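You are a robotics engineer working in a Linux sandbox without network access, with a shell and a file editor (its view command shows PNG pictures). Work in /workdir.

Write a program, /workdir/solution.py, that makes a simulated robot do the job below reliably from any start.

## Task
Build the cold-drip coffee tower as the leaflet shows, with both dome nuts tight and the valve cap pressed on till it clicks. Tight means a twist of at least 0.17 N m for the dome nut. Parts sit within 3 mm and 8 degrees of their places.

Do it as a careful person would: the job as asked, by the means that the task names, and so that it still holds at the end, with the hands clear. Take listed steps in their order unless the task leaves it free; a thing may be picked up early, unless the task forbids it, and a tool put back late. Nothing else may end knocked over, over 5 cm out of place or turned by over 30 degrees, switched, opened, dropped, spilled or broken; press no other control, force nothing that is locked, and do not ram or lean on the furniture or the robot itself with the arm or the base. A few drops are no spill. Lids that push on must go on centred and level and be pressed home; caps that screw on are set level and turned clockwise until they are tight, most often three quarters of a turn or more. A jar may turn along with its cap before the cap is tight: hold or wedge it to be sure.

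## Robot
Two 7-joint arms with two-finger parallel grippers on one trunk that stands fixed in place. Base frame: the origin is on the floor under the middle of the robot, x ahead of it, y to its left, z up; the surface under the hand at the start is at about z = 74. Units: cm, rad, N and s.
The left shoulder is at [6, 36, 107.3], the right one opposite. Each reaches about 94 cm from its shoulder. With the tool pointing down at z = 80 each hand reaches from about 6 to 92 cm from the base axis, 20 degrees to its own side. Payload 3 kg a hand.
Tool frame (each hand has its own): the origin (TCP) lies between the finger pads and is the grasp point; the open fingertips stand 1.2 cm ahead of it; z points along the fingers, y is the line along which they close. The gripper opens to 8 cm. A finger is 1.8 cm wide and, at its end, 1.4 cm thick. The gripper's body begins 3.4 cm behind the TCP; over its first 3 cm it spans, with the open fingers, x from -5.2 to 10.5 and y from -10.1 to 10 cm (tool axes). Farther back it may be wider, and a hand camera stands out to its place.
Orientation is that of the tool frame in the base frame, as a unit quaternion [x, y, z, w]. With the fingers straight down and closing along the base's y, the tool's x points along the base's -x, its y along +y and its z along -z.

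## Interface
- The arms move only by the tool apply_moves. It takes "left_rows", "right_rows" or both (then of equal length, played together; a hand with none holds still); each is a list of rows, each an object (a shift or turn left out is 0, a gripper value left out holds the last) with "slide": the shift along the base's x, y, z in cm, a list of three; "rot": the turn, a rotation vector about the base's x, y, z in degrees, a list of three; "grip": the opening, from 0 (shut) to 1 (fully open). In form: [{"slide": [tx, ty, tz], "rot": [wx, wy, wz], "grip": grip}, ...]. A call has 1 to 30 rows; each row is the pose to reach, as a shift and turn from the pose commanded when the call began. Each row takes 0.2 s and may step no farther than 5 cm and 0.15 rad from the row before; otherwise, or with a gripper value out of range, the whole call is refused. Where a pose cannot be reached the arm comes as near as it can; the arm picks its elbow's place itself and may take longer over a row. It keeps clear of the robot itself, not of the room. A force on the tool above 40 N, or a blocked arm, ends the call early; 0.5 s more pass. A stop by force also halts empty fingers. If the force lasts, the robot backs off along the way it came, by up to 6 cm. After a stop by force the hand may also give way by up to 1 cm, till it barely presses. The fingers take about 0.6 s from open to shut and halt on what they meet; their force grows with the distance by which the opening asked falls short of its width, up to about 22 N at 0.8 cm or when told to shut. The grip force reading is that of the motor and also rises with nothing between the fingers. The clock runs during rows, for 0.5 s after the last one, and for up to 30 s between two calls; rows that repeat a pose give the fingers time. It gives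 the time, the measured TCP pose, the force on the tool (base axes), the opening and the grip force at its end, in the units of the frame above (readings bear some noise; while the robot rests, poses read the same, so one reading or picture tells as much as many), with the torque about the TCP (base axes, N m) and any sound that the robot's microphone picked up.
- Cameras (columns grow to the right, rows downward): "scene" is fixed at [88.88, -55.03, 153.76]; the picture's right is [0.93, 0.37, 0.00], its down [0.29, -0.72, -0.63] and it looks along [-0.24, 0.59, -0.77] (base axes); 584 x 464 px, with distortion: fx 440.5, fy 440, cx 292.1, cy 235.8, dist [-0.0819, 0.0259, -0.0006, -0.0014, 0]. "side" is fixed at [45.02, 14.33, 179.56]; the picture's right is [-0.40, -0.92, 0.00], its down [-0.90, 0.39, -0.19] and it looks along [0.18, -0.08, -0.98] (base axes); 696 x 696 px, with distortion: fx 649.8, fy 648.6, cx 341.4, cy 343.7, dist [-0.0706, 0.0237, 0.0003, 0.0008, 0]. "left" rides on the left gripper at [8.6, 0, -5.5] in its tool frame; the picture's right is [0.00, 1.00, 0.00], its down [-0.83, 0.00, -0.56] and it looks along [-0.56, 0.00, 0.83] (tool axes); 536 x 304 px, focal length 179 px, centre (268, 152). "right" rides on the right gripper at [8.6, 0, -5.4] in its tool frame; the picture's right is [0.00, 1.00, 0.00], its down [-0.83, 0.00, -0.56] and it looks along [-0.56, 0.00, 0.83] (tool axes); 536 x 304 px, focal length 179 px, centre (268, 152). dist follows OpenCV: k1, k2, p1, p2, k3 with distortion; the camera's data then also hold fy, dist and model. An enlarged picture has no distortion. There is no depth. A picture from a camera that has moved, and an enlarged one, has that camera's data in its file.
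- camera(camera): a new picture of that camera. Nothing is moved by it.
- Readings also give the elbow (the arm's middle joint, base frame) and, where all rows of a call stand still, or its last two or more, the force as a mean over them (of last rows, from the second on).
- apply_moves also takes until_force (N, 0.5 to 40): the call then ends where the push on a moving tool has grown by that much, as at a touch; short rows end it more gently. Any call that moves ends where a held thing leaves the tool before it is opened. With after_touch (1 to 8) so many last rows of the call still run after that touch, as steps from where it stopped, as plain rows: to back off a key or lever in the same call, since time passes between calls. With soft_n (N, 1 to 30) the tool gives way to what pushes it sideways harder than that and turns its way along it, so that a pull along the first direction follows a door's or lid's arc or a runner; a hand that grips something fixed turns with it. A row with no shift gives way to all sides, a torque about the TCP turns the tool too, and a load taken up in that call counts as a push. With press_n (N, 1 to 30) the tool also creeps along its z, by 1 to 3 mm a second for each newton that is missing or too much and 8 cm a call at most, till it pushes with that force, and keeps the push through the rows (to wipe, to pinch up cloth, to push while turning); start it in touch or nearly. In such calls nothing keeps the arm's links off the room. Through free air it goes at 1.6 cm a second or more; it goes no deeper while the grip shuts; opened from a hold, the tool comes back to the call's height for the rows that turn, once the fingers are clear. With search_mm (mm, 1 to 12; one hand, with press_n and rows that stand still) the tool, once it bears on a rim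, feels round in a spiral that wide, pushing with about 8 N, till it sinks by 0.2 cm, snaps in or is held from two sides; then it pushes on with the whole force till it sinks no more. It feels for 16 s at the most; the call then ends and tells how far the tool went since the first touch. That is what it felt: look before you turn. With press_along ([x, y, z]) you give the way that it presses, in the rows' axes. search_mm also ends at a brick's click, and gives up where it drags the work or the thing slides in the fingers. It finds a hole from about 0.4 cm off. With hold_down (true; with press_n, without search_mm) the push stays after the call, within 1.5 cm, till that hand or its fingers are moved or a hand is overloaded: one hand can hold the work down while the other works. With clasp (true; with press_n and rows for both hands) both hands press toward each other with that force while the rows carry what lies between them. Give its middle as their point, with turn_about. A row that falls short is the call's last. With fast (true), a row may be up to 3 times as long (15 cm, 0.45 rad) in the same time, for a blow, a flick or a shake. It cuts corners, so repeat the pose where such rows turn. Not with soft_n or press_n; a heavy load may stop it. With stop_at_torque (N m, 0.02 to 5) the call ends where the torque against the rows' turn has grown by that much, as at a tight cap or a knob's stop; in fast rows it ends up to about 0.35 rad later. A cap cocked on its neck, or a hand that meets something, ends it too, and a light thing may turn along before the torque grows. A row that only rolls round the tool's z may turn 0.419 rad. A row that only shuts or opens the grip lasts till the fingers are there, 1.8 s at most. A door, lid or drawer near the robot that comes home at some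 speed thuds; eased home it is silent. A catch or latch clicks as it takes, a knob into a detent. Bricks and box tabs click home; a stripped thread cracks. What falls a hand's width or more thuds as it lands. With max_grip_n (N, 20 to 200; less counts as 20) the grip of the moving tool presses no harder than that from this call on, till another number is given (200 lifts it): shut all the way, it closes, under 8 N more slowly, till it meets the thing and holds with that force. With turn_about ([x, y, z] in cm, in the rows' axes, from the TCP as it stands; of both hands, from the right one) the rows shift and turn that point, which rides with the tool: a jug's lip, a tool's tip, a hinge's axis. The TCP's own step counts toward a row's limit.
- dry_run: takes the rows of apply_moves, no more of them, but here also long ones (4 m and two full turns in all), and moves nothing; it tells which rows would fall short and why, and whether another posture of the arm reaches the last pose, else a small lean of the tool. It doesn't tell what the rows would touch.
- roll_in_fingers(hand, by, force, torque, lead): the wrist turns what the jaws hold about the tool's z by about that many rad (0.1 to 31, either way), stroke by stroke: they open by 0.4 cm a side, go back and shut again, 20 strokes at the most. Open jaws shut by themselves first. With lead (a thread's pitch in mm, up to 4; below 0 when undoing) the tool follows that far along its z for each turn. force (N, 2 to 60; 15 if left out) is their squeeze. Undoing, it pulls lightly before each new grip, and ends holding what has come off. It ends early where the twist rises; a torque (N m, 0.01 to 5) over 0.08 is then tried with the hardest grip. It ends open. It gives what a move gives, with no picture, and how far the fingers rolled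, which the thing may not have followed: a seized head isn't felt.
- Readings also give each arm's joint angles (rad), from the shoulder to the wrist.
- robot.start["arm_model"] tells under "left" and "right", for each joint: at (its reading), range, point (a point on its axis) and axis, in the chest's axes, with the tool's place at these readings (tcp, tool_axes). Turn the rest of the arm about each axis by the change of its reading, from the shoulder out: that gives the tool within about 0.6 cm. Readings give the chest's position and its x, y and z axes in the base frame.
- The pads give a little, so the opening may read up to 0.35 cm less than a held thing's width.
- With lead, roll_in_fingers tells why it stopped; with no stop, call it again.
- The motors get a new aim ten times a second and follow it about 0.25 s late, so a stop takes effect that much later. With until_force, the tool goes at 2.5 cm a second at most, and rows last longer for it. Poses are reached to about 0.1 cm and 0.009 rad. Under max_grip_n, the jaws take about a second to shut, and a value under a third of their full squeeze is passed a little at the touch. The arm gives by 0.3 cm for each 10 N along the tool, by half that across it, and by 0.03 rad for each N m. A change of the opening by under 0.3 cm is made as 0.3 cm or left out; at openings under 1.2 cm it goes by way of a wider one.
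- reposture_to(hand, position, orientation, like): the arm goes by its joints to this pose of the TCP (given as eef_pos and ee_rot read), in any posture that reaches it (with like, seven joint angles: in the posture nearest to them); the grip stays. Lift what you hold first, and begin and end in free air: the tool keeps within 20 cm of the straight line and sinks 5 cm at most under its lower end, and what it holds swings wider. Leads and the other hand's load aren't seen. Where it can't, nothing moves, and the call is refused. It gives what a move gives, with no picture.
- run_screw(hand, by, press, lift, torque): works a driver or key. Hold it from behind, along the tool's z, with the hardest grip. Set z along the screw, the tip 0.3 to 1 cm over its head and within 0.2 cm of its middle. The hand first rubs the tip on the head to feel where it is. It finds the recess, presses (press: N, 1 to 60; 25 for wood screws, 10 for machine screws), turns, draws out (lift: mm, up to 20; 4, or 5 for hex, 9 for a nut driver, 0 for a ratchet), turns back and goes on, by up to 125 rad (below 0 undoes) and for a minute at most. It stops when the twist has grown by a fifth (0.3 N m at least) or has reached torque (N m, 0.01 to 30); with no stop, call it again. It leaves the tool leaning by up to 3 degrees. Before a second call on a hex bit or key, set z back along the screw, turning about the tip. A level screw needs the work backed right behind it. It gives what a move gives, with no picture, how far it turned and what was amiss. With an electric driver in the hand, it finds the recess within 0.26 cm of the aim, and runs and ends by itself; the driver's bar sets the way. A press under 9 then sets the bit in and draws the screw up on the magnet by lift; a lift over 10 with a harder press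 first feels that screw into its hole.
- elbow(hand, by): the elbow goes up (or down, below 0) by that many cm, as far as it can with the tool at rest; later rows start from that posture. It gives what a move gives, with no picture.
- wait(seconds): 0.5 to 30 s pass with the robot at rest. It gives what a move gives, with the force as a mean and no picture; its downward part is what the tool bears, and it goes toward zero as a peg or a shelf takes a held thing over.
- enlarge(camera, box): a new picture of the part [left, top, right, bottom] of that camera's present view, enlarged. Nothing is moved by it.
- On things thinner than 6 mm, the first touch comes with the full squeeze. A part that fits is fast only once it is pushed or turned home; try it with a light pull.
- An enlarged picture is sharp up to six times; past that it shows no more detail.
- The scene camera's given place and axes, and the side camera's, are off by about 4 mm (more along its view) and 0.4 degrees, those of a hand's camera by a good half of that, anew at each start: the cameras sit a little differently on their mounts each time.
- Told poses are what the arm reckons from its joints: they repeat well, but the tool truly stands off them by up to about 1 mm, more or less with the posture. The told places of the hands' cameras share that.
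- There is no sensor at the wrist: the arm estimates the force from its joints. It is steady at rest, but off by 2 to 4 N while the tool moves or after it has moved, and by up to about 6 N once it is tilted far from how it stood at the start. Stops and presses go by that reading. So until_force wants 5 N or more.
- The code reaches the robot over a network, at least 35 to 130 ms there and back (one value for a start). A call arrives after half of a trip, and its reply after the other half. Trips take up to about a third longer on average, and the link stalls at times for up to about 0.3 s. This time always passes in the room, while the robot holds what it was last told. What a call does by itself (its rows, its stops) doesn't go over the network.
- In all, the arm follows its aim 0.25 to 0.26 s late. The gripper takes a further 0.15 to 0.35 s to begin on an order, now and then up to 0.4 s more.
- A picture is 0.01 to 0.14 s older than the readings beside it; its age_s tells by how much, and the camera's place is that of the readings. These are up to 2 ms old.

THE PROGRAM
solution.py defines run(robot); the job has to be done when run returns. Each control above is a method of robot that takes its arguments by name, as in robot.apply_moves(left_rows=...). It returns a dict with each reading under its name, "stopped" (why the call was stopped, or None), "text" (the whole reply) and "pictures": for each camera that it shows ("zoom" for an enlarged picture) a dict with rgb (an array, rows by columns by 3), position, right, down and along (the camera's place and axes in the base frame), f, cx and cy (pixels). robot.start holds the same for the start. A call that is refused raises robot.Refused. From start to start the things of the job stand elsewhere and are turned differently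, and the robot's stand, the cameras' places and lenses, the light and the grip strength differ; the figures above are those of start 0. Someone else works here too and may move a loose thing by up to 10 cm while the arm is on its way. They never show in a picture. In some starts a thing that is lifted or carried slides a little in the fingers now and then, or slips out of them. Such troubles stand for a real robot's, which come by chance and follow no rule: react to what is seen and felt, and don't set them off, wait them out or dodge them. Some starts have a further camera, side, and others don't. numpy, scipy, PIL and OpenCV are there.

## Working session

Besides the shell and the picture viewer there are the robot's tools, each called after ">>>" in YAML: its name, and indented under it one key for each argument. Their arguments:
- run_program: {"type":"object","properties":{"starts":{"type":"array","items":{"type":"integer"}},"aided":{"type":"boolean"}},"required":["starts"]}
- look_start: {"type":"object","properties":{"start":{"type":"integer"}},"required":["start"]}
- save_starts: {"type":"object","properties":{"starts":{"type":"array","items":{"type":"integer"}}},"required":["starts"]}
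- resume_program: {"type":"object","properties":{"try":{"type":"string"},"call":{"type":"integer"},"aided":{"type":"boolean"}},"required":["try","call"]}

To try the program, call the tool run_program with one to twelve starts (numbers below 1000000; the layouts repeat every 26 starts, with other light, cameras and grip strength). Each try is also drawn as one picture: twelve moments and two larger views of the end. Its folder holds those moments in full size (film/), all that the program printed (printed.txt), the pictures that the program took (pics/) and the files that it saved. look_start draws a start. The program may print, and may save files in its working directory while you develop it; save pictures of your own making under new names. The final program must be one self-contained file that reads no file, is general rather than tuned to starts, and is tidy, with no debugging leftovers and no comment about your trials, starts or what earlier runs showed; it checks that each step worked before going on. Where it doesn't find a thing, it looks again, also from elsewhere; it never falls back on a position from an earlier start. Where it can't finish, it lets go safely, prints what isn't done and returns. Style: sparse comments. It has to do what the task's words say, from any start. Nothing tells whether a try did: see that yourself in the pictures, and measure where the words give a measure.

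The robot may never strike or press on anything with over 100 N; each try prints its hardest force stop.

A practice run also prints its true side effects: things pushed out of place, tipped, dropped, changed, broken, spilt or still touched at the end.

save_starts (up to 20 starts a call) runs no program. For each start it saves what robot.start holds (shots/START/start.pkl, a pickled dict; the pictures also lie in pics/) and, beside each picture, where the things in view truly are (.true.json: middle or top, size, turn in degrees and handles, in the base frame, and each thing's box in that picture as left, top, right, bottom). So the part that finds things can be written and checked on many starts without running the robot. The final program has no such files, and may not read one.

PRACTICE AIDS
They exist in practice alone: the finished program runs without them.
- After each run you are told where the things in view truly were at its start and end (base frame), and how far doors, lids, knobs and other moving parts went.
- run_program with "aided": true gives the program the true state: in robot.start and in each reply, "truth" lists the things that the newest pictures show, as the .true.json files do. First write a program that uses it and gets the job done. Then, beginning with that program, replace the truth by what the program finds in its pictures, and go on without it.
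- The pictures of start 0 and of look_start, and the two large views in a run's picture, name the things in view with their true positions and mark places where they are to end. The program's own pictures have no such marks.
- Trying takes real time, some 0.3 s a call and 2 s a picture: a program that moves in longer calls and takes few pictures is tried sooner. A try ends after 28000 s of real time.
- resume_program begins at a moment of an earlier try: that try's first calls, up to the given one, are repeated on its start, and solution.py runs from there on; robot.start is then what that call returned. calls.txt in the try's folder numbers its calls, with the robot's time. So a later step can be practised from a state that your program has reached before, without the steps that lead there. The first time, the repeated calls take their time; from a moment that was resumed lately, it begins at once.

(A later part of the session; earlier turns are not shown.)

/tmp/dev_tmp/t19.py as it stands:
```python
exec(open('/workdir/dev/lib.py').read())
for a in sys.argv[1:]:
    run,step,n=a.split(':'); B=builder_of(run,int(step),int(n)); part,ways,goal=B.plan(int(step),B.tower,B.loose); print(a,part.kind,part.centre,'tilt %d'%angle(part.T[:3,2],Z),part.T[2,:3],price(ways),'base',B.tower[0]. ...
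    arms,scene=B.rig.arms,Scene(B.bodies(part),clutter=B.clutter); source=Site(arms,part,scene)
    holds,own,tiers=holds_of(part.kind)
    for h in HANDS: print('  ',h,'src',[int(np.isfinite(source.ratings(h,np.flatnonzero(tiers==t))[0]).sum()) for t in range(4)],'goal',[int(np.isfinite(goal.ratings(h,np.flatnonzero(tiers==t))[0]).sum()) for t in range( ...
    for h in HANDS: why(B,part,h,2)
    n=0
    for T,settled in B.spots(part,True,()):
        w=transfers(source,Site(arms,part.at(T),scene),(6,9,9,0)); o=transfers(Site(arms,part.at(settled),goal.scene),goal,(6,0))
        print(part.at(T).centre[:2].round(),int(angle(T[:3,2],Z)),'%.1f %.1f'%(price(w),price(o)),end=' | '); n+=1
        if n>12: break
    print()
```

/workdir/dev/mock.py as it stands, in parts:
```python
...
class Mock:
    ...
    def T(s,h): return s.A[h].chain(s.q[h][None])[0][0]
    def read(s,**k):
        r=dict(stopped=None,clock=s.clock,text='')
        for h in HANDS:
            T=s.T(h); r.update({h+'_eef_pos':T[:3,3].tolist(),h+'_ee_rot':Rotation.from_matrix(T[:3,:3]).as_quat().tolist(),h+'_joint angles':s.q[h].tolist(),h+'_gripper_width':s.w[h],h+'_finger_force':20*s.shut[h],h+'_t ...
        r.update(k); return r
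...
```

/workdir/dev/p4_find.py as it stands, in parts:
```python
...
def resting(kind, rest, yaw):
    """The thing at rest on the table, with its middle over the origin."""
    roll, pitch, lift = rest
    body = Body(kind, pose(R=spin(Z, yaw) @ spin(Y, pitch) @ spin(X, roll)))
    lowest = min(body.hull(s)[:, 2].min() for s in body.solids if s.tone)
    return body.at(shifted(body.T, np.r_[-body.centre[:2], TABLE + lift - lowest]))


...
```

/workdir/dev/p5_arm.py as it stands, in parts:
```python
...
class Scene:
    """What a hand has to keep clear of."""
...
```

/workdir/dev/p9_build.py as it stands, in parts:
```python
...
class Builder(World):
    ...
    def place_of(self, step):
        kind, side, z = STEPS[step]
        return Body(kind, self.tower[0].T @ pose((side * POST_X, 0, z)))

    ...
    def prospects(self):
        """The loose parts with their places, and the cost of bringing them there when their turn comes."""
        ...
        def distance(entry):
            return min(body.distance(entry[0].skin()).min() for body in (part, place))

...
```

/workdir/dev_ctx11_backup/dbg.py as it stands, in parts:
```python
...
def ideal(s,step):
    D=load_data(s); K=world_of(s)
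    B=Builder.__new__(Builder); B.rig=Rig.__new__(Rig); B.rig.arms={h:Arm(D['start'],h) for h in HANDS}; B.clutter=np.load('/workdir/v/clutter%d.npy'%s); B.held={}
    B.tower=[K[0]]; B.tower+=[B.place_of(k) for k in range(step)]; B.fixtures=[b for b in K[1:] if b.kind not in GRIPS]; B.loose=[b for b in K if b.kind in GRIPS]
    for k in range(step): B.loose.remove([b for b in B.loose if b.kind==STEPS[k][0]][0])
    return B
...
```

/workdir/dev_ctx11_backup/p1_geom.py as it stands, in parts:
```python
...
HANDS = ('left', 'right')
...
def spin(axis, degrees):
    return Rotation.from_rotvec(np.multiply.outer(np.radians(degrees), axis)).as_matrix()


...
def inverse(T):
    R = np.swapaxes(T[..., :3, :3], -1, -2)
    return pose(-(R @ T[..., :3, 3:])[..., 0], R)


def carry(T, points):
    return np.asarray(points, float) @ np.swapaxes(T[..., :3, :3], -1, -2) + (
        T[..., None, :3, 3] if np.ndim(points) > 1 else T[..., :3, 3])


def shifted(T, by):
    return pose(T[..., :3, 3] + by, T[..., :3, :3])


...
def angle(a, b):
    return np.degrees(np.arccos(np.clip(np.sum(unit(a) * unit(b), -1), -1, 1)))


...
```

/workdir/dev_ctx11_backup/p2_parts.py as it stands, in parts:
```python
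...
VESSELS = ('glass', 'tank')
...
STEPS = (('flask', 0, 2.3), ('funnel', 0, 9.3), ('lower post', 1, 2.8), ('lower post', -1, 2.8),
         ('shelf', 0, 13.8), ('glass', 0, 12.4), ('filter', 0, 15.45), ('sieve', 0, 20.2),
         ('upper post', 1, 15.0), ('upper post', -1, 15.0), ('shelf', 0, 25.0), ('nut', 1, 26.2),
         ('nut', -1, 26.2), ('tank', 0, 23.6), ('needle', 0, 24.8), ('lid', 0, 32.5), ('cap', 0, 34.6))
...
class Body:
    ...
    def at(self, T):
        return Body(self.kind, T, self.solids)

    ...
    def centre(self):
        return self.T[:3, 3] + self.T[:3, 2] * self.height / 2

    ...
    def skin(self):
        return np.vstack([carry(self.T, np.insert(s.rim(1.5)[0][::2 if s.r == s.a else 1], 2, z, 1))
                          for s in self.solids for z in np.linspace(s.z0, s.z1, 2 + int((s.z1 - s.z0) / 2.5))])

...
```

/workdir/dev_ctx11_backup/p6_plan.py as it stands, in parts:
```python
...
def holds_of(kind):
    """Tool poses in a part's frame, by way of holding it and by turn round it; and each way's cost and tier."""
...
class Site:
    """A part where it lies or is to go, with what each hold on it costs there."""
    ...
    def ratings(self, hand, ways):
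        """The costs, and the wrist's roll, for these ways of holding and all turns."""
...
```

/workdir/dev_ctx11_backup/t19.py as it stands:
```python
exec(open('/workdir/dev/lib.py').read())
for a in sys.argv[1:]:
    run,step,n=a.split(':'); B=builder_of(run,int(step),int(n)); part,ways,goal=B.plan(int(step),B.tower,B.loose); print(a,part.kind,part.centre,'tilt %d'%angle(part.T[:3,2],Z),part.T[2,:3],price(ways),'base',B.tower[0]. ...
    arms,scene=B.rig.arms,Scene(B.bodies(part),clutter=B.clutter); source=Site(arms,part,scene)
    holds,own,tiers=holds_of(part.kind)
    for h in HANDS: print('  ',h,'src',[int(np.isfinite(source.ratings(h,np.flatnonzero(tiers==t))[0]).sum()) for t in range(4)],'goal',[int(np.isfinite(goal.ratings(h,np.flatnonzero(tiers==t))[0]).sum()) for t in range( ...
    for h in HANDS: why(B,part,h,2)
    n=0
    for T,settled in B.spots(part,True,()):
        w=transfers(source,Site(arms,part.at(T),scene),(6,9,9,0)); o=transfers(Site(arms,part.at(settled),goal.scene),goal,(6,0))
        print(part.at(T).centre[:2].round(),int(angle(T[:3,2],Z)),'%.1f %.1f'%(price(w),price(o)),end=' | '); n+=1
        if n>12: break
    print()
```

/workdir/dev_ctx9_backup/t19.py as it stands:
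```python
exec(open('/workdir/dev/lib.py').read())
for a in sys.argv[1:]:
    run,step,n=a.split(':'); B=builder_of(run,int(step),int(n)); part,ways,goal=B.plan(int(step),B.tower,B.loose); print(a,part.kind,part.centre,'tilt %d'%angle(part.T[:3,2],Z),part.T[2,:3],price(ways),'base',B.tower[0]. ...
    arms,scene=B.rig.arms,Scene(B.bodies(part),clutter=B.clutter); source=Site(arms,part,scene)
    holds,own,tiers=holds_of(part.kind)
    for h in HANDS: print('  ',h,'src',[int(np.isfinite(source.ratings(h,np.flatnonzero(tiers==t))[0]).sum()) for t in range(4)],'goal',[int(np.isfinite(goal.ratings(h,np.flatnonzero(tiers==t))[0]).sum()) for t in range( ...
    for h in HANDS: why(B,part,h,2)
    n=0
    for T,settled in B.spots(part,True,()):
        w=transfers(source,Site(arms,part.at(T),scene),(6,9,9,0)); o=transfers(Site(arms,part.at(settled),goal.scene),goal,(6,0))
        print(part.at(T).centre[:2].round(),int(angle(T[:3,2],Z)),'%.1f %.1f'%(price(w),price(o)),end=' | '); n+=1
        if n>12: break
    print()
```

```bash
cd /workdir; cat dev/p5_arm.py; grep -n "def why" -A16 dev/*.py | cut -c1-260; grep -n "def builder_of" -A12 dev/*.py | cut -c1-260
```

```text
# ---------------------------------------------------------------- the arms

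EASY_POSTURE = np.array([0.1, 0.4, 0.05, 1.9, 0.0, 0.85, -0.7])
# The forearm is cranked toward the robot's middle. Balls on it: back from the wrist, inward, radius.
FOREARM = ((31, 0, 6.6), (24, 0.5, 6.8), (18, 3.5, 7.2), (12, 6.3, 6.6), (6, 7, 6.6), (0, 7.3, 6.4), (0, 3, 6.2),
           (0, -1, 6.2), (13, 0, 5.8), (7, 0, 5.8))


class Arm:
    """Joint model of one arm, for many postures at once."""

    def __init__(self, start, hand):
        model = start['arm_model'][hand]
        chest = pose(start['chest position'], np.array(start['chest axes']).T)
        self.at, (self.low, self.high) = np.array(model['at']), np.array(model['range']).T
        self.low[3] = 0.55  # The elbow, at full stretch.
        self.points, self.axes = carry(chest, model['point']), unit(np.array(model['axis']) @ chest[:3, :3].T)
        self.tool = chest @ pose(model['tcp'], np.array(model['tool_axes']).T)
        self.cross = np.array([np.cross(np.eye(3), axis) for axis in self.axes])
        self.side = 1 if hand == 'left' else -1
        self.home = pose((63, 45 * self.side, 105), spin(Z, -82 * self.side) @ spin(Y, -35) @ DOWN)
        self.home_joints = self.follow(self.home[None], EASY_POSTURE[None], 30)[0]

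    def chain(self, q):
        """Tool poses, and the points and axes of the joints."""
        R, p, points, axes = np.tile(np.eye(3), (len(q), 1, 1)), np.zeros((len(q), 3)), [], []
        for point, axis, K, turn in zip(self.points, self.axes, self.cross, (q - self.at).T[..., None, None]):
            points.append(R @ point + p)
            axes.append(R @ axis)
            R = R @ (np.eye(3) + np.sin(turn) * K + (1 - np.cos(turn)) * (K @ K))
            p = points[-1] - R @ point
        return pose(p, R) @ self.tool, np.stack(points, 1), np.stack(axes, 1)

    def follow(self, T, q, rounds):
        """Joints that bring the tool to the poses T, going on from q as the arm itself would."""
        for _ in range(rounds):
            tool, points, axes = self.chain(q)
            shift, turn = difference(tool, T)
            error = np.c_[shift / 30, turn]
            error *= np.minimum(1, 0.4 / (np.linalg.norm(error, axis=1, keepdims=True) + 1e-9))
            J = np.concatenate([np.cross(axes, tool[:, None, :3, 3] - points) / 30, axes], 2)
            dq = J @ np.linalg.solve(np.swapaxes(J, 1, 2) @ J + 0.002 * np.eye(6), error[..., None])
            q = np.clip(q + dq[..., 0], self.low, self.high)
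        return q

    def ease(self, T, q):
        """How far the joints stay from their limits and from a stretched arm; below 0 where T is not reached."""
        shift, turn = difference(self.chain(q)[0], T)
        room = np.minimum(np.minimum(q - self.low, self.high - q).min(1) - 0.08, q[:, 3] - 0.68)
        return np.where(np.linalg.norm(np.c_[shift, 30 * turn], axis=1) < 0.3, room, -1.0)

    def balls(self, q):
        """Centres and radii of balls that cover the arm from above the elbow down to the flange."""
        tool, points, axes = self.chain(q)
        shoulder, elbow, wrist, roll = points[:, 1], points[:, 3], points[:, 4], backed(tool, 20.7)[:, :3, 3]
        balls = [((shoulder + elbow) / 2, 8.5), ((wrist + roll) / 2, 6.0)]
        balls += [(elbow + k * axes[:, 3], 6.8) for k in (-5, 5)]
        balls += [(wrist + self.side * (back * axes[:, 4] - inward * axes[:, 5]), r) for back, inward, r in FOREARM]
        balls += [(roll + k * tool[:, :3, 2], 5.5 - k / 16) for k in (-4, 0, 4)]
        return np.stack([centre for centre, _ in balls], 1), np.array([radius for _, radius in balls])

    def all_balls(self, q, opening):
        (centres, radii), hand = self.balls(q[None]), hand_balls(opening)
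        return np.vstack([np.c_[centres[0], radii], np.c_[carry(self.chain(q[None])[0][0], hand[:, :3]), hand[:, 3]]])

    def posture(self, T):
        """The joints that the arm comes to have at these poses."""
        easy = self.chain(EASY_POSTURE[None])[0][0]
        q, (shift, turn) = np.tile(EASY_POSTURE, (len(T), 1)), difference(easy, T)
        for share in np.linspace(0, 1, 8)[1:]:
            R = Rotation.from_rotvec(share * turn).as_matrix() @ easy[:3, :3]
            q = self.follow(pose(easy[:3, 3] + share * shift, R), q, 1 if share < 1 else 6)
        return q

    def rate(self, T, scene, opening, rise, back, least=0.2, sight=True):
        """The cost of working at each pose, with room to come in along the fingers and to rise; and the joints."""
        balls, cost, joints = hand_balls(opening), np.full(len(T), np.inf), np.zeros((len(T), 7))
        wrist = backed(T, 20.7)[:, :3, 3]
        keep = np.flatnonzero((np.linalg.norm(wrist - self.points[1], axis=1) < 81) & (wrist[:, 2] > TABLE + 5))
        keep = keep[Scene([]).clearance(carry(T[keep], balls[:, :3]), balls[:, 3]) > least]
        gap, ease = np.full((2, len(T)), 9.0)
        for k, at in enumerate((T, backed(T, back / 2), backed(T, back), shifted(T, rise * Z))):
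            if len(keep):
                gap[keep] = np.minimum(gap[keep], scene.clearance(carry(at[keep], balls[:, :3]), balls[:, 3]))
                keep = keep[gap[keep] > least]
            if len(keep) and k != 1:
                q = self.follow(at[keep], joints[keep], 4) if k else self.posture(at[keep])
                joints[keep] = joints[keep] if k else q
                ease[keep] = np.minimum(ease[keep], self.ease(at[keep], q))
                gap[keep] = np.minimum(gap[keep], scene.clearance(*self.balls(q)))
                keep = keep[(gap[keep] > least) & (ease[keep] > 0)]
        lean, slope = angle(T[keep, :3, 2], -Z), 90 - angle(T[keep, :3, :3] @ CAMERA_AXIS, -Z)
        cost[keep] = ((lean / 25) ** 1.5 + 0.4 / gap[keep] + 4 * np.maximum(0.35 - ease[keep], 0)
                      + sight * (np.maximum(35 - slope, 0) / 12 + np.maximum(slope - 72, 0) / 15)
                      + 3 * scene.cluttered(carry(T[keep], balls[:, :3]), balls[:, 3]))
        return cost, joints

    def sweep(self, q, path, scene, balls):
        """For each pose of a path that begins at q: the ease of the joints and the gap to the scene."""
        joints = np.array(list(accumulate(path, lambda q, T: self.follow(T[None], q, 2), initial=q[None]))[1:])[:, 0]
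        gap = np.minimum(scene.clearance(carry(path, balls[:, :3]), balls[:, 3]), scene.clearance(*self.balls(joints)))
        return self.ease(path, joints), gap

    def raised(self, T, z, nearer):
        """The pose brought up to a height and toward the shoulder, at least as far as the reach demands."""
        T = lifted(T, z)
        wrist = backed(T, 20.7)[:3, 3] - self.points[1]
        span = np.sqrt(max(67 ** 2 - wrist[2] ** 2, 0)) + 8.8 * max(-T[2, 2], 0)
        return shifted(T, -max(np.hypot(*wrist[:2]) - span, nearer) * unit(wrist * (1, 1, 0)))

    def detours(self, q, start, goal):
        """Batches of ways to the goal: straight or over the top, then with sidesteps at both ends."""
        aim, low, dice = self.posture(goal[None])[0], min(start[2, 3], goal[2, 3]), np.random.default_rng(0)
        tops = list(product((low + 5, low + 11, low + 18, 112, 120, 128), (0, 10, 20)))
        unwound = self.chain(np.linspace(q, aim, 5)[1:-1])[0][:, :3, :3]

        def over(first, last, z, nearer, unwind):
            first, last = self.raised(first, z, nearer), self.raised(last, z, nearer)
            return [first, *pose(np.linspace(first, last, 5)[1:-1, :3, 3], unwound)[:3 * unwind], last]

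        for unwind in (True, False) if abs(aim[6] - q[6]) > 2.2 else (False, True):
            ways = [over(start, goal, 0, 0, unwind)[1:-1]]
            for z, nearer in tops:
                top = over(start, goal, z, nearer, unwind)
                ways += [top, top[1:], top[:-1]]
                if nearer:
                    ways.append([self.raised(start, z, 0)] + top + [self.raised(goal, z, 0)])
            yield ways
        for batch in range(6):
            ways = []
            for top in 4 * tops:
                first, last = (shifted(T, dice.normal(2 * Z, (5, 5, 2)) * dice.integers(3)) for T in (start, goal))
                ways.append([first] + over(first, last, *top, batch % 2) + [last])
            yield ways

    def route(self, q, start, goal, scene, balls):
        """Poses that lead to the goal clear of the scene."""
        ends = scene.clearance(carry(np.array([start, goal]), balls[:, :3]), balls[:, 3])
        ends = np.minimum(ends, scene.clearance(*self.balls(np.vstack([q, self.posture(goal[None])]))))
        best, widest = None, min(0.3, ends.min() - 0.1)
        for ways in self.detours(q, start, goal):
            paths = [densely(start, way + [goal], 2.0, 0.1) for way in ways]
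            for k in np.argsort([len(path) + 3 * len(way) for path, way in zip(paths, ways)]):
                away = [np.linalg.norm(paths[k][:, :3, 3] - T[:3, 3], axis=1) for T in (start, goal)]
                slack = 2.5 - np.minimum(2.5, np.min(ends[:, None] + 0.2 * np.array(away), 0))
                if np.min(scene.clearance(carry(paths[k], balls[:, :3]), balls[:, 3]) + slack) > widest:
                    ease, gap = self.sweep(q, paths[k], scene, balls)
                    if ease.min() > -0.07 and gap.min() > min(0.2, ends.min() - 0.1) and np.min(gap + slack) > widest:
                        best, widest = ways[k] + [goal], np.min(gap + slack)
                if widest > 2.2:
                    break
            if widest > 1.5:
                break
        if best is None:
            raise Trouble('no clear way')
        return best


def other(hand):
    return HANDS[1 - HANDS.index(hand)]


def hand_balls(opening):
    """Balls that cover the gripper with its camera, in the tool frame: x, y, z, radius."""
    w, balls = opening / 2, []
    for side in (1, -1):
        balls += [(x, side * (w + 0.72), z, 0.72) for x in (-0.2, 0.2) for z in (0.5, -0.4)]
        balls += [(x, side * (w + y), 1.2, 0.0) for x in (-0.85, 0.85) for y in (0.05, 1.3)]
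        balls += [(0, side * (w + 1.1), -1.5, 0.95), (0, side * (w + 1.45), -2.6, 1.1)]
    balls += [(x, y, -4.5, 1.0) for x in (-1.4, 0, 1.4) for y in np.linspace(-9, 9, 13) if x or abs(y) < 3.1]
    balls += [(0, y, z, 2.9) for y in np.linspace(-7.6, 7.6, 5) for z in (-6.5, -9.5, -12.0)]
    balls += [(-3.8, y, z, 1.8) for y in (-0.5, 0.5) for z in (-5.5, -7.0)]
    balls += [(8.9, y, -6.6, 2.6) for y in (-0.9, 0.9)] + [(7.5, 0, -9.5, 2.6), (4.5, 0, -12, 2.8)]
    return np.array(balls)


def hand_body(T, opening, whole):
    """The fingers, or the whole hand, as far as they hide things from a camera."""
    solids = [block(a, b, z0, z1, '', y=side * (opening / 2 + y)) for side in (1, -1)
              for a, b, z0, z1, y in ((0.95, 0.78, 28.9, 31.3, 0.72), (1.1, 1.3, 26.6, 28.9, 1.35))]
    if whole:
        solids += [block(2.7, 10.2, 16, 26.6, ''), block(8, 2.2, 20, 25.6, '', x=2.7), disc(4.8, 0, 16, '')]
    return Body('hand', backed(T, 30), tuple(solids))


class Scene:
    """What a hand has to keep clear of."""

    def __init__(self, bodies, balls=np.zeros((0, 4)), clutter=None):
        self.bodies, self.balls, self.clutter = bodies, balls, clutter

    def room(self, points):
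        """How far points are, over the table, from the low things that are no part of the kit."""
        if self.clutter is None:
            return np.full(points.shape[:-1], 9.0)
        return sample(self.clutter, (points[..., 1::-1] - (WORKTOP[2], WORKTOP[0])) / CELL)

    def cluttered(self, centres, radii):
        gaps = np.hypot(self.room(centres), np.maximum(centres[..., 2] - TABLE - 2.2, 0)) - radii
        return np.maximum(0.5 - gaps.min(-1), 0)

    def clearance(self, centres, radii):
        """The least gap for each of several sets of balls, counted up to 3 cm."""
        gaps = np.minimum(centres[..., 2] - radii - TABLE + 0.15, 3.0)
        radii = np.broadcast_to(radii, gaps.shape)
        for body in self.bodies:
            near = np.sum(np.square(centres - body.centre), -1) < np.square(body.radius + radii + 3)
            if near.any():
                gaps[near] = np.minimum(gaps[near], body.distance(centres[near]) - radii[near])
        for ball in np.array_split(self.balls, len(self.balls) // 6) if len(self.balls) else ():
            middle = ball[:, :3].mean(0)
            reach = np.max(np.linalg.norm(ball[:, :3] - middle, axis=1) + ball[:, 3]) + 4
            near = np.sum(np.square(centres - middle), -1) < np.square(reach + radii)
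            apart = cdist(centres[near], ball[:, :3]) - ball[:, 3] - 0.8
            gaps[near] = np.minimum(gaps[near], apart.min(1) - radii[near])
        return gaps.min(-1)
dev/dbg.py:126:def why(B,part,h,n=6):
dev/dbg.py-127-    H=holds_of(part.kind)[0].reshape(-1,4,4); T=part.T@H; a=B.rig.arms[h]; g=GRIPS[part.kind]; balls=hand_balls(g.width+g.gap)
dev/dbg.py-128-    q=a.posture(T); e=a.ease(T,q); ok=np.flatnonzero((e>0)&(Scene([]).clearance(carry(T,balls[:,:3]),balls[:,3])>.2)); print(h,'reachable',len(ok))
dev/dbg.py-129-    O=B.bodies(part); G=np.array([np.minimum(Scene([o]).clearance(carry(T[ok],balls[:,:3]),balls[:,3]+0)+9*0,Scene([o]).clearance(*a.balls(q[ok]))) for o in O])
dev/dbg.py-130-    for k in np.argsort(-G.min(0))[:n]: print('  lean %d pitch %d gap %.1f %s ease %.2f'%(angle(T[ok[k],:3,2],-Z),angle(H[ok[k],:3,2],-Z),G[:,k].min(),O[G[:,k].argmin()].kind,e[ok[k]]),T[ok[k],:3,0])
dev/dbg.py-131-def panoramas(run,first,mounts,screens=None):
dev/dbg.py-132-    """the eight panoramas taken after that call: left ones, then right ones"""
dev/dbg.py-133-    files=sorted(glob.glob('/workdir/runs/%s/pics/*.png'%run),key=lambda f:int(os.path.basename(f).split('_')[0]))
dev/dbg.py-134-    cams=[int(l.split()[0]) for l in open('/workdir/runs/%s/calls.txt'%run) if 'camera' in l and int(l.split()[0])>first][:8]
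dev/dbg.py-135-    out={h:[] for h in HANDS}
dev/dbg.py-136-    for k,c in enumerate(cams):
dev/dbg.py-137-        i=files.index(zoom_file(run,c+1)); P=[loadpic(f) for f in files[i-1:i+4]]; h=HANDS[k%2]
dev/dbg.py-138-        sc=[hand_body(*a) for a in screens[4*(k%2)+k//2]] if screens else ()
dev/dbg.py-139-        out[h].append(View(mosaic(P[0],P[1:]),mounts[h],sc))
dev/dbg.py-140-    return out['left']+out['right']
dev/dbg.py-141-def drop_groups(runs=None):
dev/dbg.py-142-    for run in runs or sorted(os.path.basename(r) for r in glob.glob('/workdir/runs/023_*')):
dev/dbg.py:115:def builder_of(run,step,n=0):
dev/dbg.py-116-    S=[s for s in load_log(run)['states'] if len(s['tower'])-1==step][n]
dev/dbg.py-117-    B=Builder.__new__(Builder); B.rig=Rig.__new__(Rig); B.rig.arms={h:Arm(S['start'],h) for h in HANDS}
dev/dbg.py-118-    B.tower,B.loose,B.fixtures=([Body(k,T) for k,T in S[x]] for x in ('tower','loose','fixtures')); B.clutter=S['clutter']; B.held={}; B.missing=S['missing']; B.area=np.float32(S['area']); B.tried=[]
dev/dbg.py-119-    return B
dev/dbg.py-120-def ideal(s,step):
dev/dbg.py-121-    D=load_data(s); K=world_of(s)
dev/dbg.py-122-    B=Builder.__new__(Builder); B.rig=Rig.__new__(Rig); B.rig.arms={h:Arm(D['start'],h) for h in HANDS}; B.clutter=np.load('/workdir/v/clutter%d.npy'%s); B.held={}
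dev/dbg.py-123-    B.tower=[K[0]]; B.tower+=[B.place_of(k) for k in range(step)]; B.fixtures=[b for b in K[1:] if b.kind not in GRIPS]; B.loose=[b for b in K if b.kind in GRIPS]
dev/dbg.py-124-    for k in range(step): B.loose.remove([b for b in B.loose if b.kind==STEPS[k][0]][0])
dev/dbg.py-125-    return B
dev/dbg.py-126-def why(B,part,h,n=6):
dev/dbg.py-127-    H=holds_of(part.kind)[0].reshape(-1,4,4); T=part.T@H; a=B.rig.arms[h]; g=GRIPS[part.kind]; balls=hand_balls(g.width+g.gap)
```

```bash
cd /workdir; export OMP_NUM_THREADS=1 OPENBLAS_NUM_THREADS=1; cat dev/lib.py | head -12 | cut -c1-200; sed -i 's/B.spots(part,True,())/B.spots(part.kind,B.bodies(part),True,())/' dev/t19.py; python3 dev/t19.py 037_start135:13:1 2>&1 | cut -c1-600
```

```text
import glob
for _f in sorted(glob.glob('/workdir/dev/p[0-9]_*.py'))+['/workdir/dev/dbg.py']: exec(compile(open(_f).read(),_f,'exec'))
np.set_printoptions(precision=2,suppress=True,linewidth=170)
037_start135:13:1 tank [81.74  3.46 76.89] tilt 89 [-1.  0.  0.] inf base [64.68 -0.73 76.02] covered []
   left src [0, 0, 0, 0] goal [190, 552, 2658]
   right src [0, 0, 0, 0] goal [191, 573, 2712]
left reachable 310
  lean 41 pitch 126 gap -0.4 leaflet ease 0.07 [-0.52 -0.64  0.57]
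  lean 41 pitch 126 gap -0.5 leaflet ease 0.05 [-0.52 -0.64  0.57]
right reachable 512
  lean 61 pitch 30 gap -0.7 shelf ease 0.45 [0.41 0.36 0.84]
  lean 61 pitch 30 gap -1.0 shelf ease 0.44 [0.41 0.36 0.84]
[70. 26.] 0 inf 0.3 | [70. 17.] 0 inf 0.4 | [51.  3.] 55 inf 3.1 | [51.  3.] 55 inf 3.1 | [50. -8.] 55 inf 3.1 | [ 50. -10.] 55 inf 3.1 | [51.  3.] 55 inf 3.1 | [51.  8.] 55 inf 3.1 | [50.  6.] 55 inf 3.2 | [50.  4.] 55 inf 4.4 | [51. -4.] 55 inf 3.1 | [50. -5.] 55 inf 4.0 | [51.  7.] 55 inf 3.1 | 
```

```bash
cd /workdir; ls dev/*.py dev/*.sh | tr '\n' ' '; for t in t14 t21 t23 t24; do echo "--- $t"; head -c 1300 dev/$t.py; done; cat dev/two.sh; for d in runs/037_* runs/027_*; do grep -m1 awkward $d/printed.txt | cut -c1-150; done
```

```text
dev/all.sh dev/all4.sh dev/base0.py dev/dbg.py dev/e1.py dev/e10.py dev/e11.py dev/e2.py dev/e3.py dev/e4.py dev/e5.py dev/e6.py dev/e7.py dev/e8.py dev/e9.py dev/ed.py dev/grid.py dev/hooks.py dev/lg.sh dev/lib.py dev/mk.py dev/mock.py dev/mont.py dev/nuts.py dev/nuts2.py dev/nuts3.py dev/p1_geom.py dev/p2_parts.py dev/p3_view.py dev/p4_find.py dev/p5_arm.py dev/p6_plan.py dev/p7_rig.py dev/p8_world.py dev/p9_build.py dev/rk.sh dev/seg.sh dev/st.py dev/t1.py dev/t10.py dev/t11.py dev/t12.py dev/t13.py dev/t14.py dev/t15.py dev/t16.py dev/t17.py dev/t18.py dev/t19.py dev/t2.py dev/t20.py dev/t21.py dev/t22.py dev/t23.py dev/t24.py dev/t25.py dev/t26.py dev/t27.py dev/t28.py dev/t29.py dev/t3.py dev/t30.py dev/t31.py dev/t32.py dev/t4.py dev/t5.py dev/t6.py dev/t7.py dev/t8.py dev/t9.py dev/tl.sh dev/tmp.py dev/two.sh dev/x_both.py dev/x_drop.py dev/x_flip.py dev/x_lean.py dev/x_nut2.py dev/x_nutlog.py dev/x_seat.py dev/x_slip.py dev/x_sliptq.py dev/x_twist.py --- t14
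"""planning from the fallen reference poses; t14.py half [kinds]"""
exec(open('/workdir/dev/mock.py').read())
R=[r for r in pickle.load(open('/workdir/v/ref%s.pkl'%sys.argv[1],'rb')) if r[5]>.5]
kinds=sys.argv[2].split(',') if len(sys.argv)>2 and sys.argv[2]!='all' else None
_pd=Builder.put_down
def pd(self,hand,end):
    part=self.held[hand][0]; _pd(self,hand,end); part.worth=.9
    if part.height<5:
        self.rig.robot.notes.append('tilt%d'%angle(end[:3,2],Z)); part.T=shifted(resting(part.kind,(0,0,0),yaw_of(part.T)).T,part.centre*(1,1,0))
Builder.put_down=pd
for run,n,kind,T,K,m,_ in R:
    if kinds and not any(k in kind for k in kinds): continue
    if not (angle(T[:3,2],Z)>3 or T[2,3]>74.6 or 'post' in kind): continue
    if 'bad' in sys.argv and not any(l.startswith('%s %s %d t%d '%(kind,run[9:],n,angle(T[:3,2],Z))) and ' BAD' in l for l in open('/workdir/v/t14.out')): continue
    s=int(run[9:]); D=load_data(s); K0=world_of(s); M=Mock(D); B=M.b=Builder(M); t=time.time()
    step=[k for k,st in enumerate(STEPS) if st[0]==kind][-1]
    B.tower=[K0[0]]; B.tower+=[B.place_of(k) for k in range(step)]; B.fixtures=[b for b in K0[1:] if b.kind not in GRIPS]
    later=[st[0] for st in STEPS[step+1:]]; part=Body(kind,T); T=part.T=grounded(part,[Body(*k) for k in K])
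    B.loose=[--- t21
exec(open('/workdir/dev/lib.py').read())
S=pickle.load(open('shots/0/start.pkl','rb'))
ims=[]
for cam in ('scene','side'):
    p=S['pictures'][cam]; im=cv2.resize(p['rgb'][...,::-1],None,fx=1.5,fy=1.5,interpolation=cv2.INTER_CUBIC).copy()
    R=np.array([p['right'],p['down'],p['along']]); 
    def proj(P):
        c=(P-np.array(p['position']))@R.T
        uv=cv2.projectPoints(c[None].astype(float),np.zeros(3),np.zeros(3),np.array([[p['f'],0,p['cx']],[0,p['fy'],p['cy']],[0,0,1.]]),np.array(p['dist']))[0][:,0]
        return (uv+.5)*1.5-.5,p['f']*1.5/c[:,2]
    for h in HANDS:
        a=Arm(S,h); q=np.array(S[h+'_joint angles'])[None]; c,r=a.balls(q); uv,s=proj(c[0])
        for u,k in zip(uv,s*r): cv2.circle(im,tuple(int(x) for x in u),int(k),(0,255,0),1,cv2.LINE_AA)
        t,P,A=a.chain(q); uv,s=proj(np.array([P[0,4],P[0,4]+12*A[0,5]])); cv2.line(im,*[tuple(int(x) for x in u) for u in uv],(0,0,255),2)
        if cam=='side': print(h,P[0],A[0])
    ims.append(im)
mont(ims,'v/a.png',2)
--- t23
exec(open('/workdir/dev/lib.py').read())
half=int(sys.argv[1]); out=[]
for run in sorted(os.path.basename(os.path.dirname(f)) for f in glob.glob('/workdir/runs/02[2456]_*/log.pkl'))[half::2]:
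    L=load_log(run); seen=set()
    for f in L['fits']:
        if f['kind']!='needle' or f['by']!='track' or f['no'] in seen: continue
        seen.add(f['no']); b=Body('needle',f['after']); t=true_of(f['truth'],b)
        if not t: continue
        b.T=leanings(b)[0]; V=views_in(run,f); m=motions_at(b.T[:3,3],[.8*X,.8*Y],[.1*X,.1*Y])
        s0=fit(b.at(b.T),V,others_in(f),m,.3); s=best_fit(b,leanings(b),V,others_in(f),m,.3)
        d=[unit((v.eye-b.centre)*(1,1,0)) for v in V]
        out.append('%s %d lid%d cross %.1f up %.2f best %.2f tilt %d/%d err %s'%(run[4:],f['no'],any(k=='lid' and abs(T[2,3]-106.5)<.4 for k,T in f['others']),abs(np.cross(d[0],d[-1])[2]),s0,s,round(angle(b.T[:3,2],Z)),t['tilt'],(b.centre-t['centre'])[:2])) if abs(angle(b.T[:3,2],Z)-t['tilt'])>1.5 or t['tilt']>2 or '61' in run else 0
print('\n'.join(out))
--- t24
"""which-way-up test on logged close-ups"""
exec(open('/workdir/dev/lib.py').read())
KINDS=('nut','cap','lid','funnel','sieve')
def cases():
    for run in sorted(os.path.basename(r) for r in glob.glob('/workdir/runs/0*') if os.path.exists(r+'/log.pkl') and int(os.path.basename(r)[:3])>=22):
        try: L=load_log(run)
        except Exception: continue
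        for f in best_fits(L):
            if f['by']=='refit' and f['kind'] in KINDS and f['share']>.35 and abs(f['after'][2,2])>.9 and f['after'][2,3]<77 and f['views'][0][0]:
                flipped=f['after'][2,2]<0 or (run.startswith('031') and f['no']>840)
                try: V=views_in(run,f)
                except Exception: continue
                if V[0].scale(f['after'][:3,3])>15: yield run,f,V,flipped
if __name__=='__main__':
  R={'nut':(.28,.32,.36,.44),'cap':(.56,.6,.64,.72),'lid':(2.28,2.34,2.4,2.5),'funnel':(1.68,1.75,1.82,1.92),'sieve':(1.96,2.02,2.08,2.18)}; out=[]
  for run,f,V,flipped in cases():
    b=Body(f['kind'],f['after']); up=b.at(shifted(resting(b.kind,(0,0,0),0).T,b.centre*(1,1,0)))
    refit(up,V,others_in(f),.7); S=[]
    for r in R[b.kind]:
        ring=Body('ring',pose(up.centre*(1,1,0)+(TABLE+b.height)*Z),(disc(r,-.1,0,'','t'),))
        S.append(fit(ring,V[:1],others_in(f),motions_at(ring.cent(python3 /workdir/dev/$1.py 0 $2 $3 $4 > /workdir/v/o0 2>&1 & python3 /workdir/dev/$1.py 1 $2 $3 $4 > /workdir/v/o1 2>&1; wait); sort /workdir/v/o0 /workdir/v/o1
[81 124s] awkward []
[81 110s] awkward [('nut', 6.1), ('tank', 6.5)]
[81 113s] awkward [('tank', 7.4)]
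[84 117s] awkward [('glass', 6.6)]
[88 131s] awkward [('cap', 8.2)]
[84 132s] awkward [('shelf', 6.4), ('nut', 6.3)]
[81 113s] awkward [('lower post', 6.4), ('upper post', 6.0), ('shelf', 7.9), ('nut', 6.2), ('tank', inf)]
[81 113s] awkward [('glass', 6.9), ('sieve', 8.8), ('nut', 6.3), ('cap', inf)]
[82 100s] awkward [('glass', 8.9), ('nut', 6.4), ('lid', inf), ('cap', inf)]
[81 112s] awkward [('nut', 6.2)]
[81 124s] awkward [('sieve', 11.1), ('tank', inf)]
[82 109s] awkward [('glass', 7.6), ('shelf', 6.4), ('nut', 6.4), ('nut', 6.6)]
[87 125s] awkward [('nut', 7.4), ('cap', inf)]
[81 113s] awkward [('nut', 6.6), ('nut', 6.6), ('tank', inf)]
[81 112s] awkward [('nut', 9.2)]
[84 119s] awkward []
[81 115s] awkward [('cap', inf)]
[86 123s] awkward [('glass', 14.0), ('shelf', inf), ('nut', 6.8)]
```

```bash
cd /workdir; export OMP_NUM_THREADS=1 OPENBLAS_NUM_THREADS=1; cat dev/mock.py | cut -c1-220; cat dev/t8.py | cut -c1-220; cat dev/all.sh
cat > dev/t33.py <<'EOF'
"""risk that a part, shifted by up to 10 cm, cannot be picked up at its turn / at the outset"""
exec(open('/workdir/dev/lib.py').read())
half=int(sys.argv[1]); rng=np.random.default_rng(half)
def can(B,part,bodies):
    S=Site(B.rig.arms,part,Scene(bodies,clutter=B.clutter)); tiers=holds_of(part.kind)[2]
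    return any(np.isfinite(S.ratings(h,np.flatnonzero(tiers==t))[0]).any() for t in range(4) for h in HANDS)
for s in range(half,20,2):
    B=ideal(s,0); base=B.tower[0]
    for part in B.loose:
        if part.kind in ('lower post','upper post','needle','shelf','flask'): continue
        d=part.centre-base.centre
        if not (part.centre[0]>74 or (d[0]>-4 and abs(d[1])<22)): continue
        step=max(k for k,st in enumerate(STEPS) if st[0]==part.kind); tower=[base]+[B.place_of(k) for k in range(step)]
        rest=[b for b in B.loose if b is not part]; later=[b for b in rest if any(st[0]==b.kind for st in STEPS[step+1:])]
        n=bad=bad0=0
        for k in range(200):
            c=part.centre+spin(Z,rng.uniform(0,360))@X*rng.uniform(5,9)
            pitch=rng.choice((55,90,90)) if part.kind in VESSELS else 0
            p=part.at(shifted(resting(part.kind,(0,pitch,0),rng.uniform(0,360)).T,c*(1,1,0)))
            if min(b.distance(p.skin()).min() for b in later+B.fixtures+[base])<1.0: continue
            leaf=[b for b in B.fixtures if b.kind=='leaflet'][0]
            if carry(inverse(leaf.T),p.centre)[2]<0: continue
            n+=1
            if not can(B,p,tower+B.fixtures): bad+=1; bad0+=not can(B,p,[base]+B.fixtures)
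            if n==6: break
        print('%02d %-7s at %s rel %s tilt %d bad %d/%d outset %d'%(s,part.kind,part.centre[:2].round(),d[:2].round(),angle(part.T[:3,2],Z),bad,n,bad0),flush=True)
EOF
time timeout 560 sh dev/two.sh t33 > /tmp/o33; grep -v "bad 0" /tmp/o33; grep -c "bad 0" /tmp/o33
```

```text
"""kinematic mock: whole executive without vision"""
exec(open('/workdir/dev/lib.py').read())
import traceback
VERB='-v' in sys.argv
class Mock:
    class Refused(Exception): pass
    def __init__(s,D):
        s.start=dict(D['start']); s.A={h:Arm(s.start,h) for h in HANDS}; s.q={h:np.array(s.start[h+'_joint angles']) for h in HANDS}; s.w={h:8. for h in HANDS}; s.clock=0; s.b=None; s.notes=[]; s.turned=0; s.shut=dict(le
        s.start.update(s.read())
    def T(s,h): return s.A[h].chain(s.q[h][None])[0][0]
    def read(s,**k):
        r=dict(stopped=None,clock=s.clock,text='')
        for h in HANDS:
            T=s.T(h); r.update({h+'_eef_pos':T[:3,3].tolist(),h+'_ee_rot':Rotation.from_matrix(T[:3,:3]).as_quat().tolist(),h+'_joint angles':s.q[h].tolist(),h+'_gripper_width':s.w[h],h+'_finger_force':20*s.shut[h],h+'_t
        r.update(k); return r
    def camera(s,camera):
        T=s.T(camera); R=T[:3,:3]
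        return dict(pictures={camera:dict(rgb=np.zeros((304,536,3)),position=carry(T,CAMERA_AT),right=R@Y,down=R@np.cross(CAMERA_AXIS,Y),along=R@CAMERA_AXIS,f=179.3,cx=268.,cy=152.)})
    def enlarge(s,camera,box): return dict(pictures=dict(zoom=dict(s.camera(camera)['pictures'][camera],rgb=np.zeros((4,4,3)))))
    def wait(s,seconds): s.clock+=seconds; return s.read()
    def reposture_to(s,hand,position,orientation,like): s.q[hand]=np.array(like); s.clock+=3; s.notes.append('R'); return s.read()
    def apply_moves(s,left_rows=None,right_rows=None,**o):
        for h,rows in(('left',left_rows),('right',right_rows)):
            if not rows: continue
            assert len(rows)<=30
            T0=last=s.T(h)
            for i,r in enumerate(rows):
                T=pose(T0[:3,3]+r.get('slide',0),Rotation.from_rotvec(r.get('rot',[0,0,0]),degrees=True).as_matrix()@T0[:3,:3]); d,w=difference(last,T); last=T
                assert np.linalg.norm(d)<=5 and np.linalg.norm(w)<=.15,(d,w)
                s.q[h]=s.A[h].follow(T[None],s.q[h][None],4)[0]
                if 'grip' in r:
                    s.w[h]=r['grip']*8; s.shut[h]=r['grip']==0
                    if r['grip']==0: s.w[h]=s.expect(h)
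                if 'stop_at_torque' in o:
                    s.turned+=np.degrees(np.linalg.norm(w)); s.turner=h
                    if s.turned>2340: return s.read(stopped='asked')
            e=np.linalg.norm(difference(s.T(h),T)[0])
            if e>.2: s.notes.append('short %.1f'%e)
            s.clock+=(.2*len(rows)+.6)/(2 if left_rows and right_rows else 1)
        return s.read(heard='snap')
    def expect(s,h):
        p=s.T(h)[:3,3]
        if s.turned and h==s.turner and p[2]>100: return 2.45
        b=min(s.b.loose+s.b.tower,key=lambda b:b.distance(p)); return GRIPS[b.kind].width-.05
fit=lambda *a,**k:.6
refit=lambda *a,**k:.9
truer_pose=lambda *a:None
Rig.panorama=lambda self,hand:View(self.enlarge(hand,[0,0,1,1]))
Rig.look=lambda self,hand,p:View(self.enlarge(hand,[0,0,1,1]))
calibrate=lambda b,v,o:(np.eye(4),.6)
_feel=Rig.feel
def feel(self,hand,T,force,step=.3):
    k=sys._getframe(1).f_code.co_name
    return k=='insert' and force==8 and (_feel(self,hand,shifted(T,(self.robot.b.held[hand][0].kind!='filter')*.8*Z),force,step) or True) or _feel(self,hand,shifted(T,{'insert':0 if self.robot.b.held[hand][0].kind=='filt
Rig.feel=feel
def th(self,hand,views): self.held[hand][0].T=self.in_hands()[0].T
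World.track_held=th
_pick=Builder.pick
def pick(self,part,way):
    self.rig.robot.turned=0
    if VERB or way.cost>7 or np.linalg.norm(way.end[:2,3]-self.tower[0].T[:2,3])>8 or part.kind=='nut': self.rig.robot.notes.append('%s %s%s'%(part.kind,describe(way,part),' STAGE' if np.linalg.norm(way.end[:2,3]-self.to
    _pick(self,part,way)
Builder.pick=pick
_ft=Builder.free_turn
def ft(self,*a):
    r=_ft(self,*a); self.rig.robot.notes.append('t%d'%r); return r
Builder.free_turn=ft
LAST=['']
def init(self,*a): LAST[0]=a[0]+' '+'>'.join(f.name for f in traceback.extract_stack()[-6:-1])
Trouble.__init__=init
class Stop(BaseException): pass
_co=Builder.carry_on
def carry_on(self,n):
    try: _co(self,n)
    except Trouble: raise Stop(LAST[0])
    except Exception: raise Stop(traceback.format_exc()[-500:])
_route=Arm.route; ROUTES=[]
def route(self,*a):
    ROUTES.append((self,)+a); pickle.dump(ROUTES,open('/workdir/v/routes%d.pkl'%s,'wb')); return _route(self,*a)
if '-r' in sys.argv or os.environ.get('ROUTES'): Arm.route=route
Builder.carry_on=carry_on
exec(open('/workdir/dev/mock.py').read())
for s in [int(a) for a in sys.argv[1:] if a.isdigit()]:
    ROUTES.clear(); D=load_data(s); K=world_of(s); cf='/workdir/v/clutter%d.npy'%s
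    if not os.path.exists(cf): np.save(cf,clutter_map(views_of(s)[0],K))
    C=np.load(cf); M=Mock(D); B=M.b=Builder(M); t=time.time()
    def find(views,B=B,K=K):
        B.tower=[K[0]]; B.loose=[b for b in K if b.kind in GRIPS]; B.fixtures=[b for b in K[1:] if b.kind not in GRIPS]; B.missing=[]
    B.find=find; B.recheck=lambda v:0; _cm=clutter_map; clutter_map=lambda *a:C
    try: B.build()
    except Stop as e: M.notes.append(str(e))
    except Exception: M.notes.append(traceback.format_exc()[-400:])
    clutter_map=_cm
    print(s,'tower',len(B.tower)-1,'sim %.0f real %.0f'%(M.clock,time.time()-t),' | '.join(n for n in M.notes if n!='R')[-900:],flush=True)
export OMP_NUM_THREADS=1 OPENBLAS_NUM_THREADS=1; (python3 dev/$1.py 0 1 2 3 4 5 6 7 8 9 > v/o1.txt 2>&1 &  python3 dev/$1.py 10 11 12 13 14 15 16 17 18 19 > v/o2.txt 2>&1; wait); cat v/o1.txt v/o2.txt | head -c 12000
01 glass   at [86. 17.] rel [ 9. 20.] tilt 55 bad 1/6 outset 1
03 cap     at [71.  1.] rel [14.  4.] tilt 0 bad 3/6 outset 0
04 tank    at [75.  2.] rel [11.  4.] tilt 0 bad 5/6 outset 0
07 tank    at [86. -1.] rel [13.  3.] tilt 0 bad 6/6 outset 2
08 tank    at [79.  4.] rel [ 3. 14.] tilt 0 bad 2/6 outset 0
09 tank    at [76. -6.] rel [13. -8.] tilt 0 bad 1/6 outset 0
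10 tank    at [81.  7.] rel [18. 10.] tilt 0 bad 3/5 outset 0
13 sieve   at [ 80. -15.] rel [20.  0.] tilt 0 bad 1/6 outset 0
13 tank    at [81. -3.] rel [21. 12.] tilt 0 bad 1/6 outset 0
14 cap     at [ 84. -12.] rel [15. -7.] tilt 0 bad 5/6 outset 0
14 glass   at [81.  4.] rel [12.  9.] tilt 0 bad 3/6 outset 0
16 sieve   at [78.  7.] rel [14. -8.] tilt 0 bad 2/6 outset 0
17 tank    at [95. 29.] rel [18. 23.] tilt 89 bad 1/6 outset 1
18 cap     at [79. -2.] rel [10.  6.] tilt 0 bad 3/6 outset 0
19 cap     at [ 88. -11.] rel [14. -8.] tilt 0 bad 5/6 outset 1
19 lid     at [85.  0.] rel [11.  4.] tilt 0 bad 6/6 outset 3
35
real	0m21.735s
user	0m40.551s
sys	0m0.589s
```

```bash
cd /workdir; export OMP_NUM_THREADS=1 OPENBLAS_NUM_THREADS=1; sed -i 's/if n==6: break/if n==24: break/; s/range(200)/range(600)/' dev/t33.py; cat >> dev/t33.py <<'EOF'
EOF
python3 - <<'EOF'
s=open('/workdir/dev/t33.py').read()
s=s.replace("B=ideal(s,0); base=B.tower[0]","B=ideal(s,0); base=B.tower[0]; P={id(p):c for p,g,c in B.prospects()}")
s=s.replace("outset %d'%(","outset %d price %.1f leaflet %.0f'%(").replace("bad,n,bad0),","bad,n,bad0,P[id(part)],leaf.distance(part.centre)),")
open('/workdir/dev/t33.py','w').write(s)
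EOF
time timeout 560 sh dev/two.sh t33 > /tmp/o33; cat /tmp/o33
```

```text
00 glass   at [90. 31.] rel [19. 32.] tilt 0 bad 0/24 outset 0 price 1.9 leaflet 12
00 lid     at [76. 41.] rel [ 6. 41.] tilt 0 bad 0/24 outset 0 price 1.5 leaflet 24
00 sieve   at [69. 13.] rel [-1. 13.] tilt 0 bad 0/24 outset 0 price 1.2 leaflet 19
01 cap     at [ 74. -18.] rel [ -3. -14.] tilt 0 bad 0/24 outset 0 price 3.0 leaflet 20
01 glass   at [86. 17.] rel [ 9. 20.] tilt 55 bad 6/24 outset 2 price 7.6 leaflet 6
03 cap     at [71.  1.] rel [14.  4.] tilt 0 bad 5/24 outset 0 price inf leaflet 15
03 glass   at [69. -6.] rel [13. -3.] tilt 0 bad 0/24 outset 0 price 0.5 leaflet 17
03 nut     at [ 53. -16.] rel [ -4. -13.] tilt 0 bad 0/24 outset 0 price 4.1 leaflet 33
03 nut     at [ 60. -17.] rel [  3. -14.] tilt 0 bad 0/24 outset 0 price 7.4 leaflet 26
03 tank    at [78. -7.] rel [21. -4.] tilt 0 bad 4/24 outset 0 price 1.1 leaflet 9
04 glass   at [80. 28.] rel [16. 30.] tilt 0 bad 0/24 outset 0 price 0.3 leaflet 11
04 tank    at [75.  2.] rel [11.  4.] tilt 0 bad 14/24 outset 0 price 6.5 leaflet 9
05 tank    at [78. -2.] rel [13. -1.] tilt 0 bad 8/24 outset 0 price 7.3 leaflet 10
06 tank    at [88. 18.] rel [15. 20.] tilt 90 bad 0/24 outset 0 price inf leaflet 9
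07 tank    at [86. -1.] rel [13.  3.] tilt 0 bad 19/24 outset 5 price inf leaflet 9
08 glass   at [93. 28.] rel [18. 38.] tilt 0 bad 1/24 outset 1 price 5.4 leaflet 9
08 tank    at [79.  4.] rel [ 3. 14.] tilt 0 bad 0/24 outset 0 price 2.7 leaflet 13
09 glass   at [88. 20.] rel [25. 18.] tilt 0 bad 0/24 outset 0 price 2.0 leaflet 7
09 tank    at [76. -6.] rel [13. -8.] tilt 0 bad 3/24 outset 0 price 2.8 leaflet 11
10 cap     at [ 63. -19.] rel [ -0. -16.] tilt 0 bad 0/24 outset 0 price 1.5 leaflet 27
10 glass   at [81. 28.] rel [18. 31.] tilt 89 bad 0/24 outset 0 price 6.4 leaflet 20
10 tank    at [81.  7.] rel [18. 10.] tilt 0 bad 6/10 outset 4 price 2.4 leaflet 13
11 sieve   at [79. 41.] rel [15. 34.] tilt 0 bad 0/24 outset 0 price 1.2 leaflet 12
11 tank    at [77. 25.] rel [13. 18.] tilt 0 bad 2/24 outset 0 price 0.5 leaflet 9
12 glass   at [86. 36.] rel [18. 34.] tilt 0 bad 0/24 outset 0 price 0.8 leaflet 21
12 lid     at [66. 21.] rel [-2. 19.] tilt 0 bad 0/24 outset 0 price 0.9 leaflet 24
12 sieve   at [82.  4.] rel [13.  2.] tilt 0 bad 7/24 outset 0 price inf leaflet 9
12 tank    at [89. 21.] rel [20. 19.] tilt 90 bad 0/24 outset 0 price inf leaflet 6
13 cap     at [71. -9.] rel [10.  6.] tilt 0 bad 9/24 outset 0 price 8.2 leaflet 17
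13 glass   at [59.  3.] rel [-1. 18.] tilt 0 bad 0/24 outset 0 price 0.5 leaflet 29
13 sieve   at [ 80. -15.] rel [20.  0.] tilt 0 bad 2/24 outset 0 price 2.4 leaflet 8
13 tank    at [81. -3.] rel [21. 12.] tilt 0 bad 4/24 outset 0 price 3.0 leaflet 8
14 cap     at [ 84. -12.] rel [15. -7.] tilt 0 bad 20/24 outset 0 price inf leaflet 4
14 glass   at [81.  4.] rel [12.  9.] tilt 0 bad 6/24 outset 0 price 1.5 leaflet 8
15 cap     at [ 51. -24.] rel [  4. -21.] tilt 0 bad 0/24 outset 0 price 1.5 leaflet 35
15 filter  at [ 61. -18.] rel [ 14. -15.] tilt 0 bad 0/24 outset 0 price 1.3 leaflet 25
15 nut     at [ 50. -18.] rel [  3. -15.] tilt 0 bad 0/24 outset 0 price 3.8 leaflet 36
15 nut     at [ 67. -20.] rel [ 20. -16.] tilt 0 bad 0/24 outset 0 price 6.3 leaflet 19
15 sieve   at [ 78. -13.] rel [31. -9.] tilt 0 bad 0/24 outset 0 price 1.2 leaflet 9
15 tank    at [65. -6.] rel [18. -3.] tilt 0 bad 0/24 outset 0 price 0.8 leaflet 22
16 funnel  at [62. 36.] rel [-2. 21.] tilt 0 bad 0/24 outset 0 price 1.1 leaflet 27
16 glass   at [86. 48.] rel [21. 33.] tilt 91 bad 0/24 outset 0 price 14.9 leaflet 18
16 nut     at [68. -3.] rel [  3. -18.] tilt 0 bad 0/24 outset 0 price 4.0 leaflet 18
16 sieve   at [78.  7.] rel [14. -8.] tilt 0 bad 11/24 outset 0 price 3.1 leaflet 8
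17 tank    at [95. 29.] rel [18. 23.] tilt 89 bad 9/24 outset 6 price inf leaflet 14
18 cap     at [79. -2.] rel [10.  6.] tilt 0 bad 14/24 outset 0 price inf leaflet 11
18 funnel  at [ 83. -11.] rel [14. -2.] tilt 0 bad 2/24 outset 0 price 2.0 leaflet 8
18 glass   at [81.  8.] rel [12. 17.] tilt 51 bad 1/24 outset 1 price 5.3 leaflet 10
18 tank    at [90. 25.] rel [21. 33.] tilt 0 bad 0/24 outset 0 price 2.1 leaflet 7
19 cap     at [ 88. -11.] rel [14. -8.] tilt 0 bad 24/24 outset 9 price inf leaflet 7
19 lid     at [85.  0.] rel [11.  4.] tilt 0 bad 21/24 outset 13 price inf leaflet 10
real	2m29.608s
user	4m49.859s
sys	0m0.438s
```

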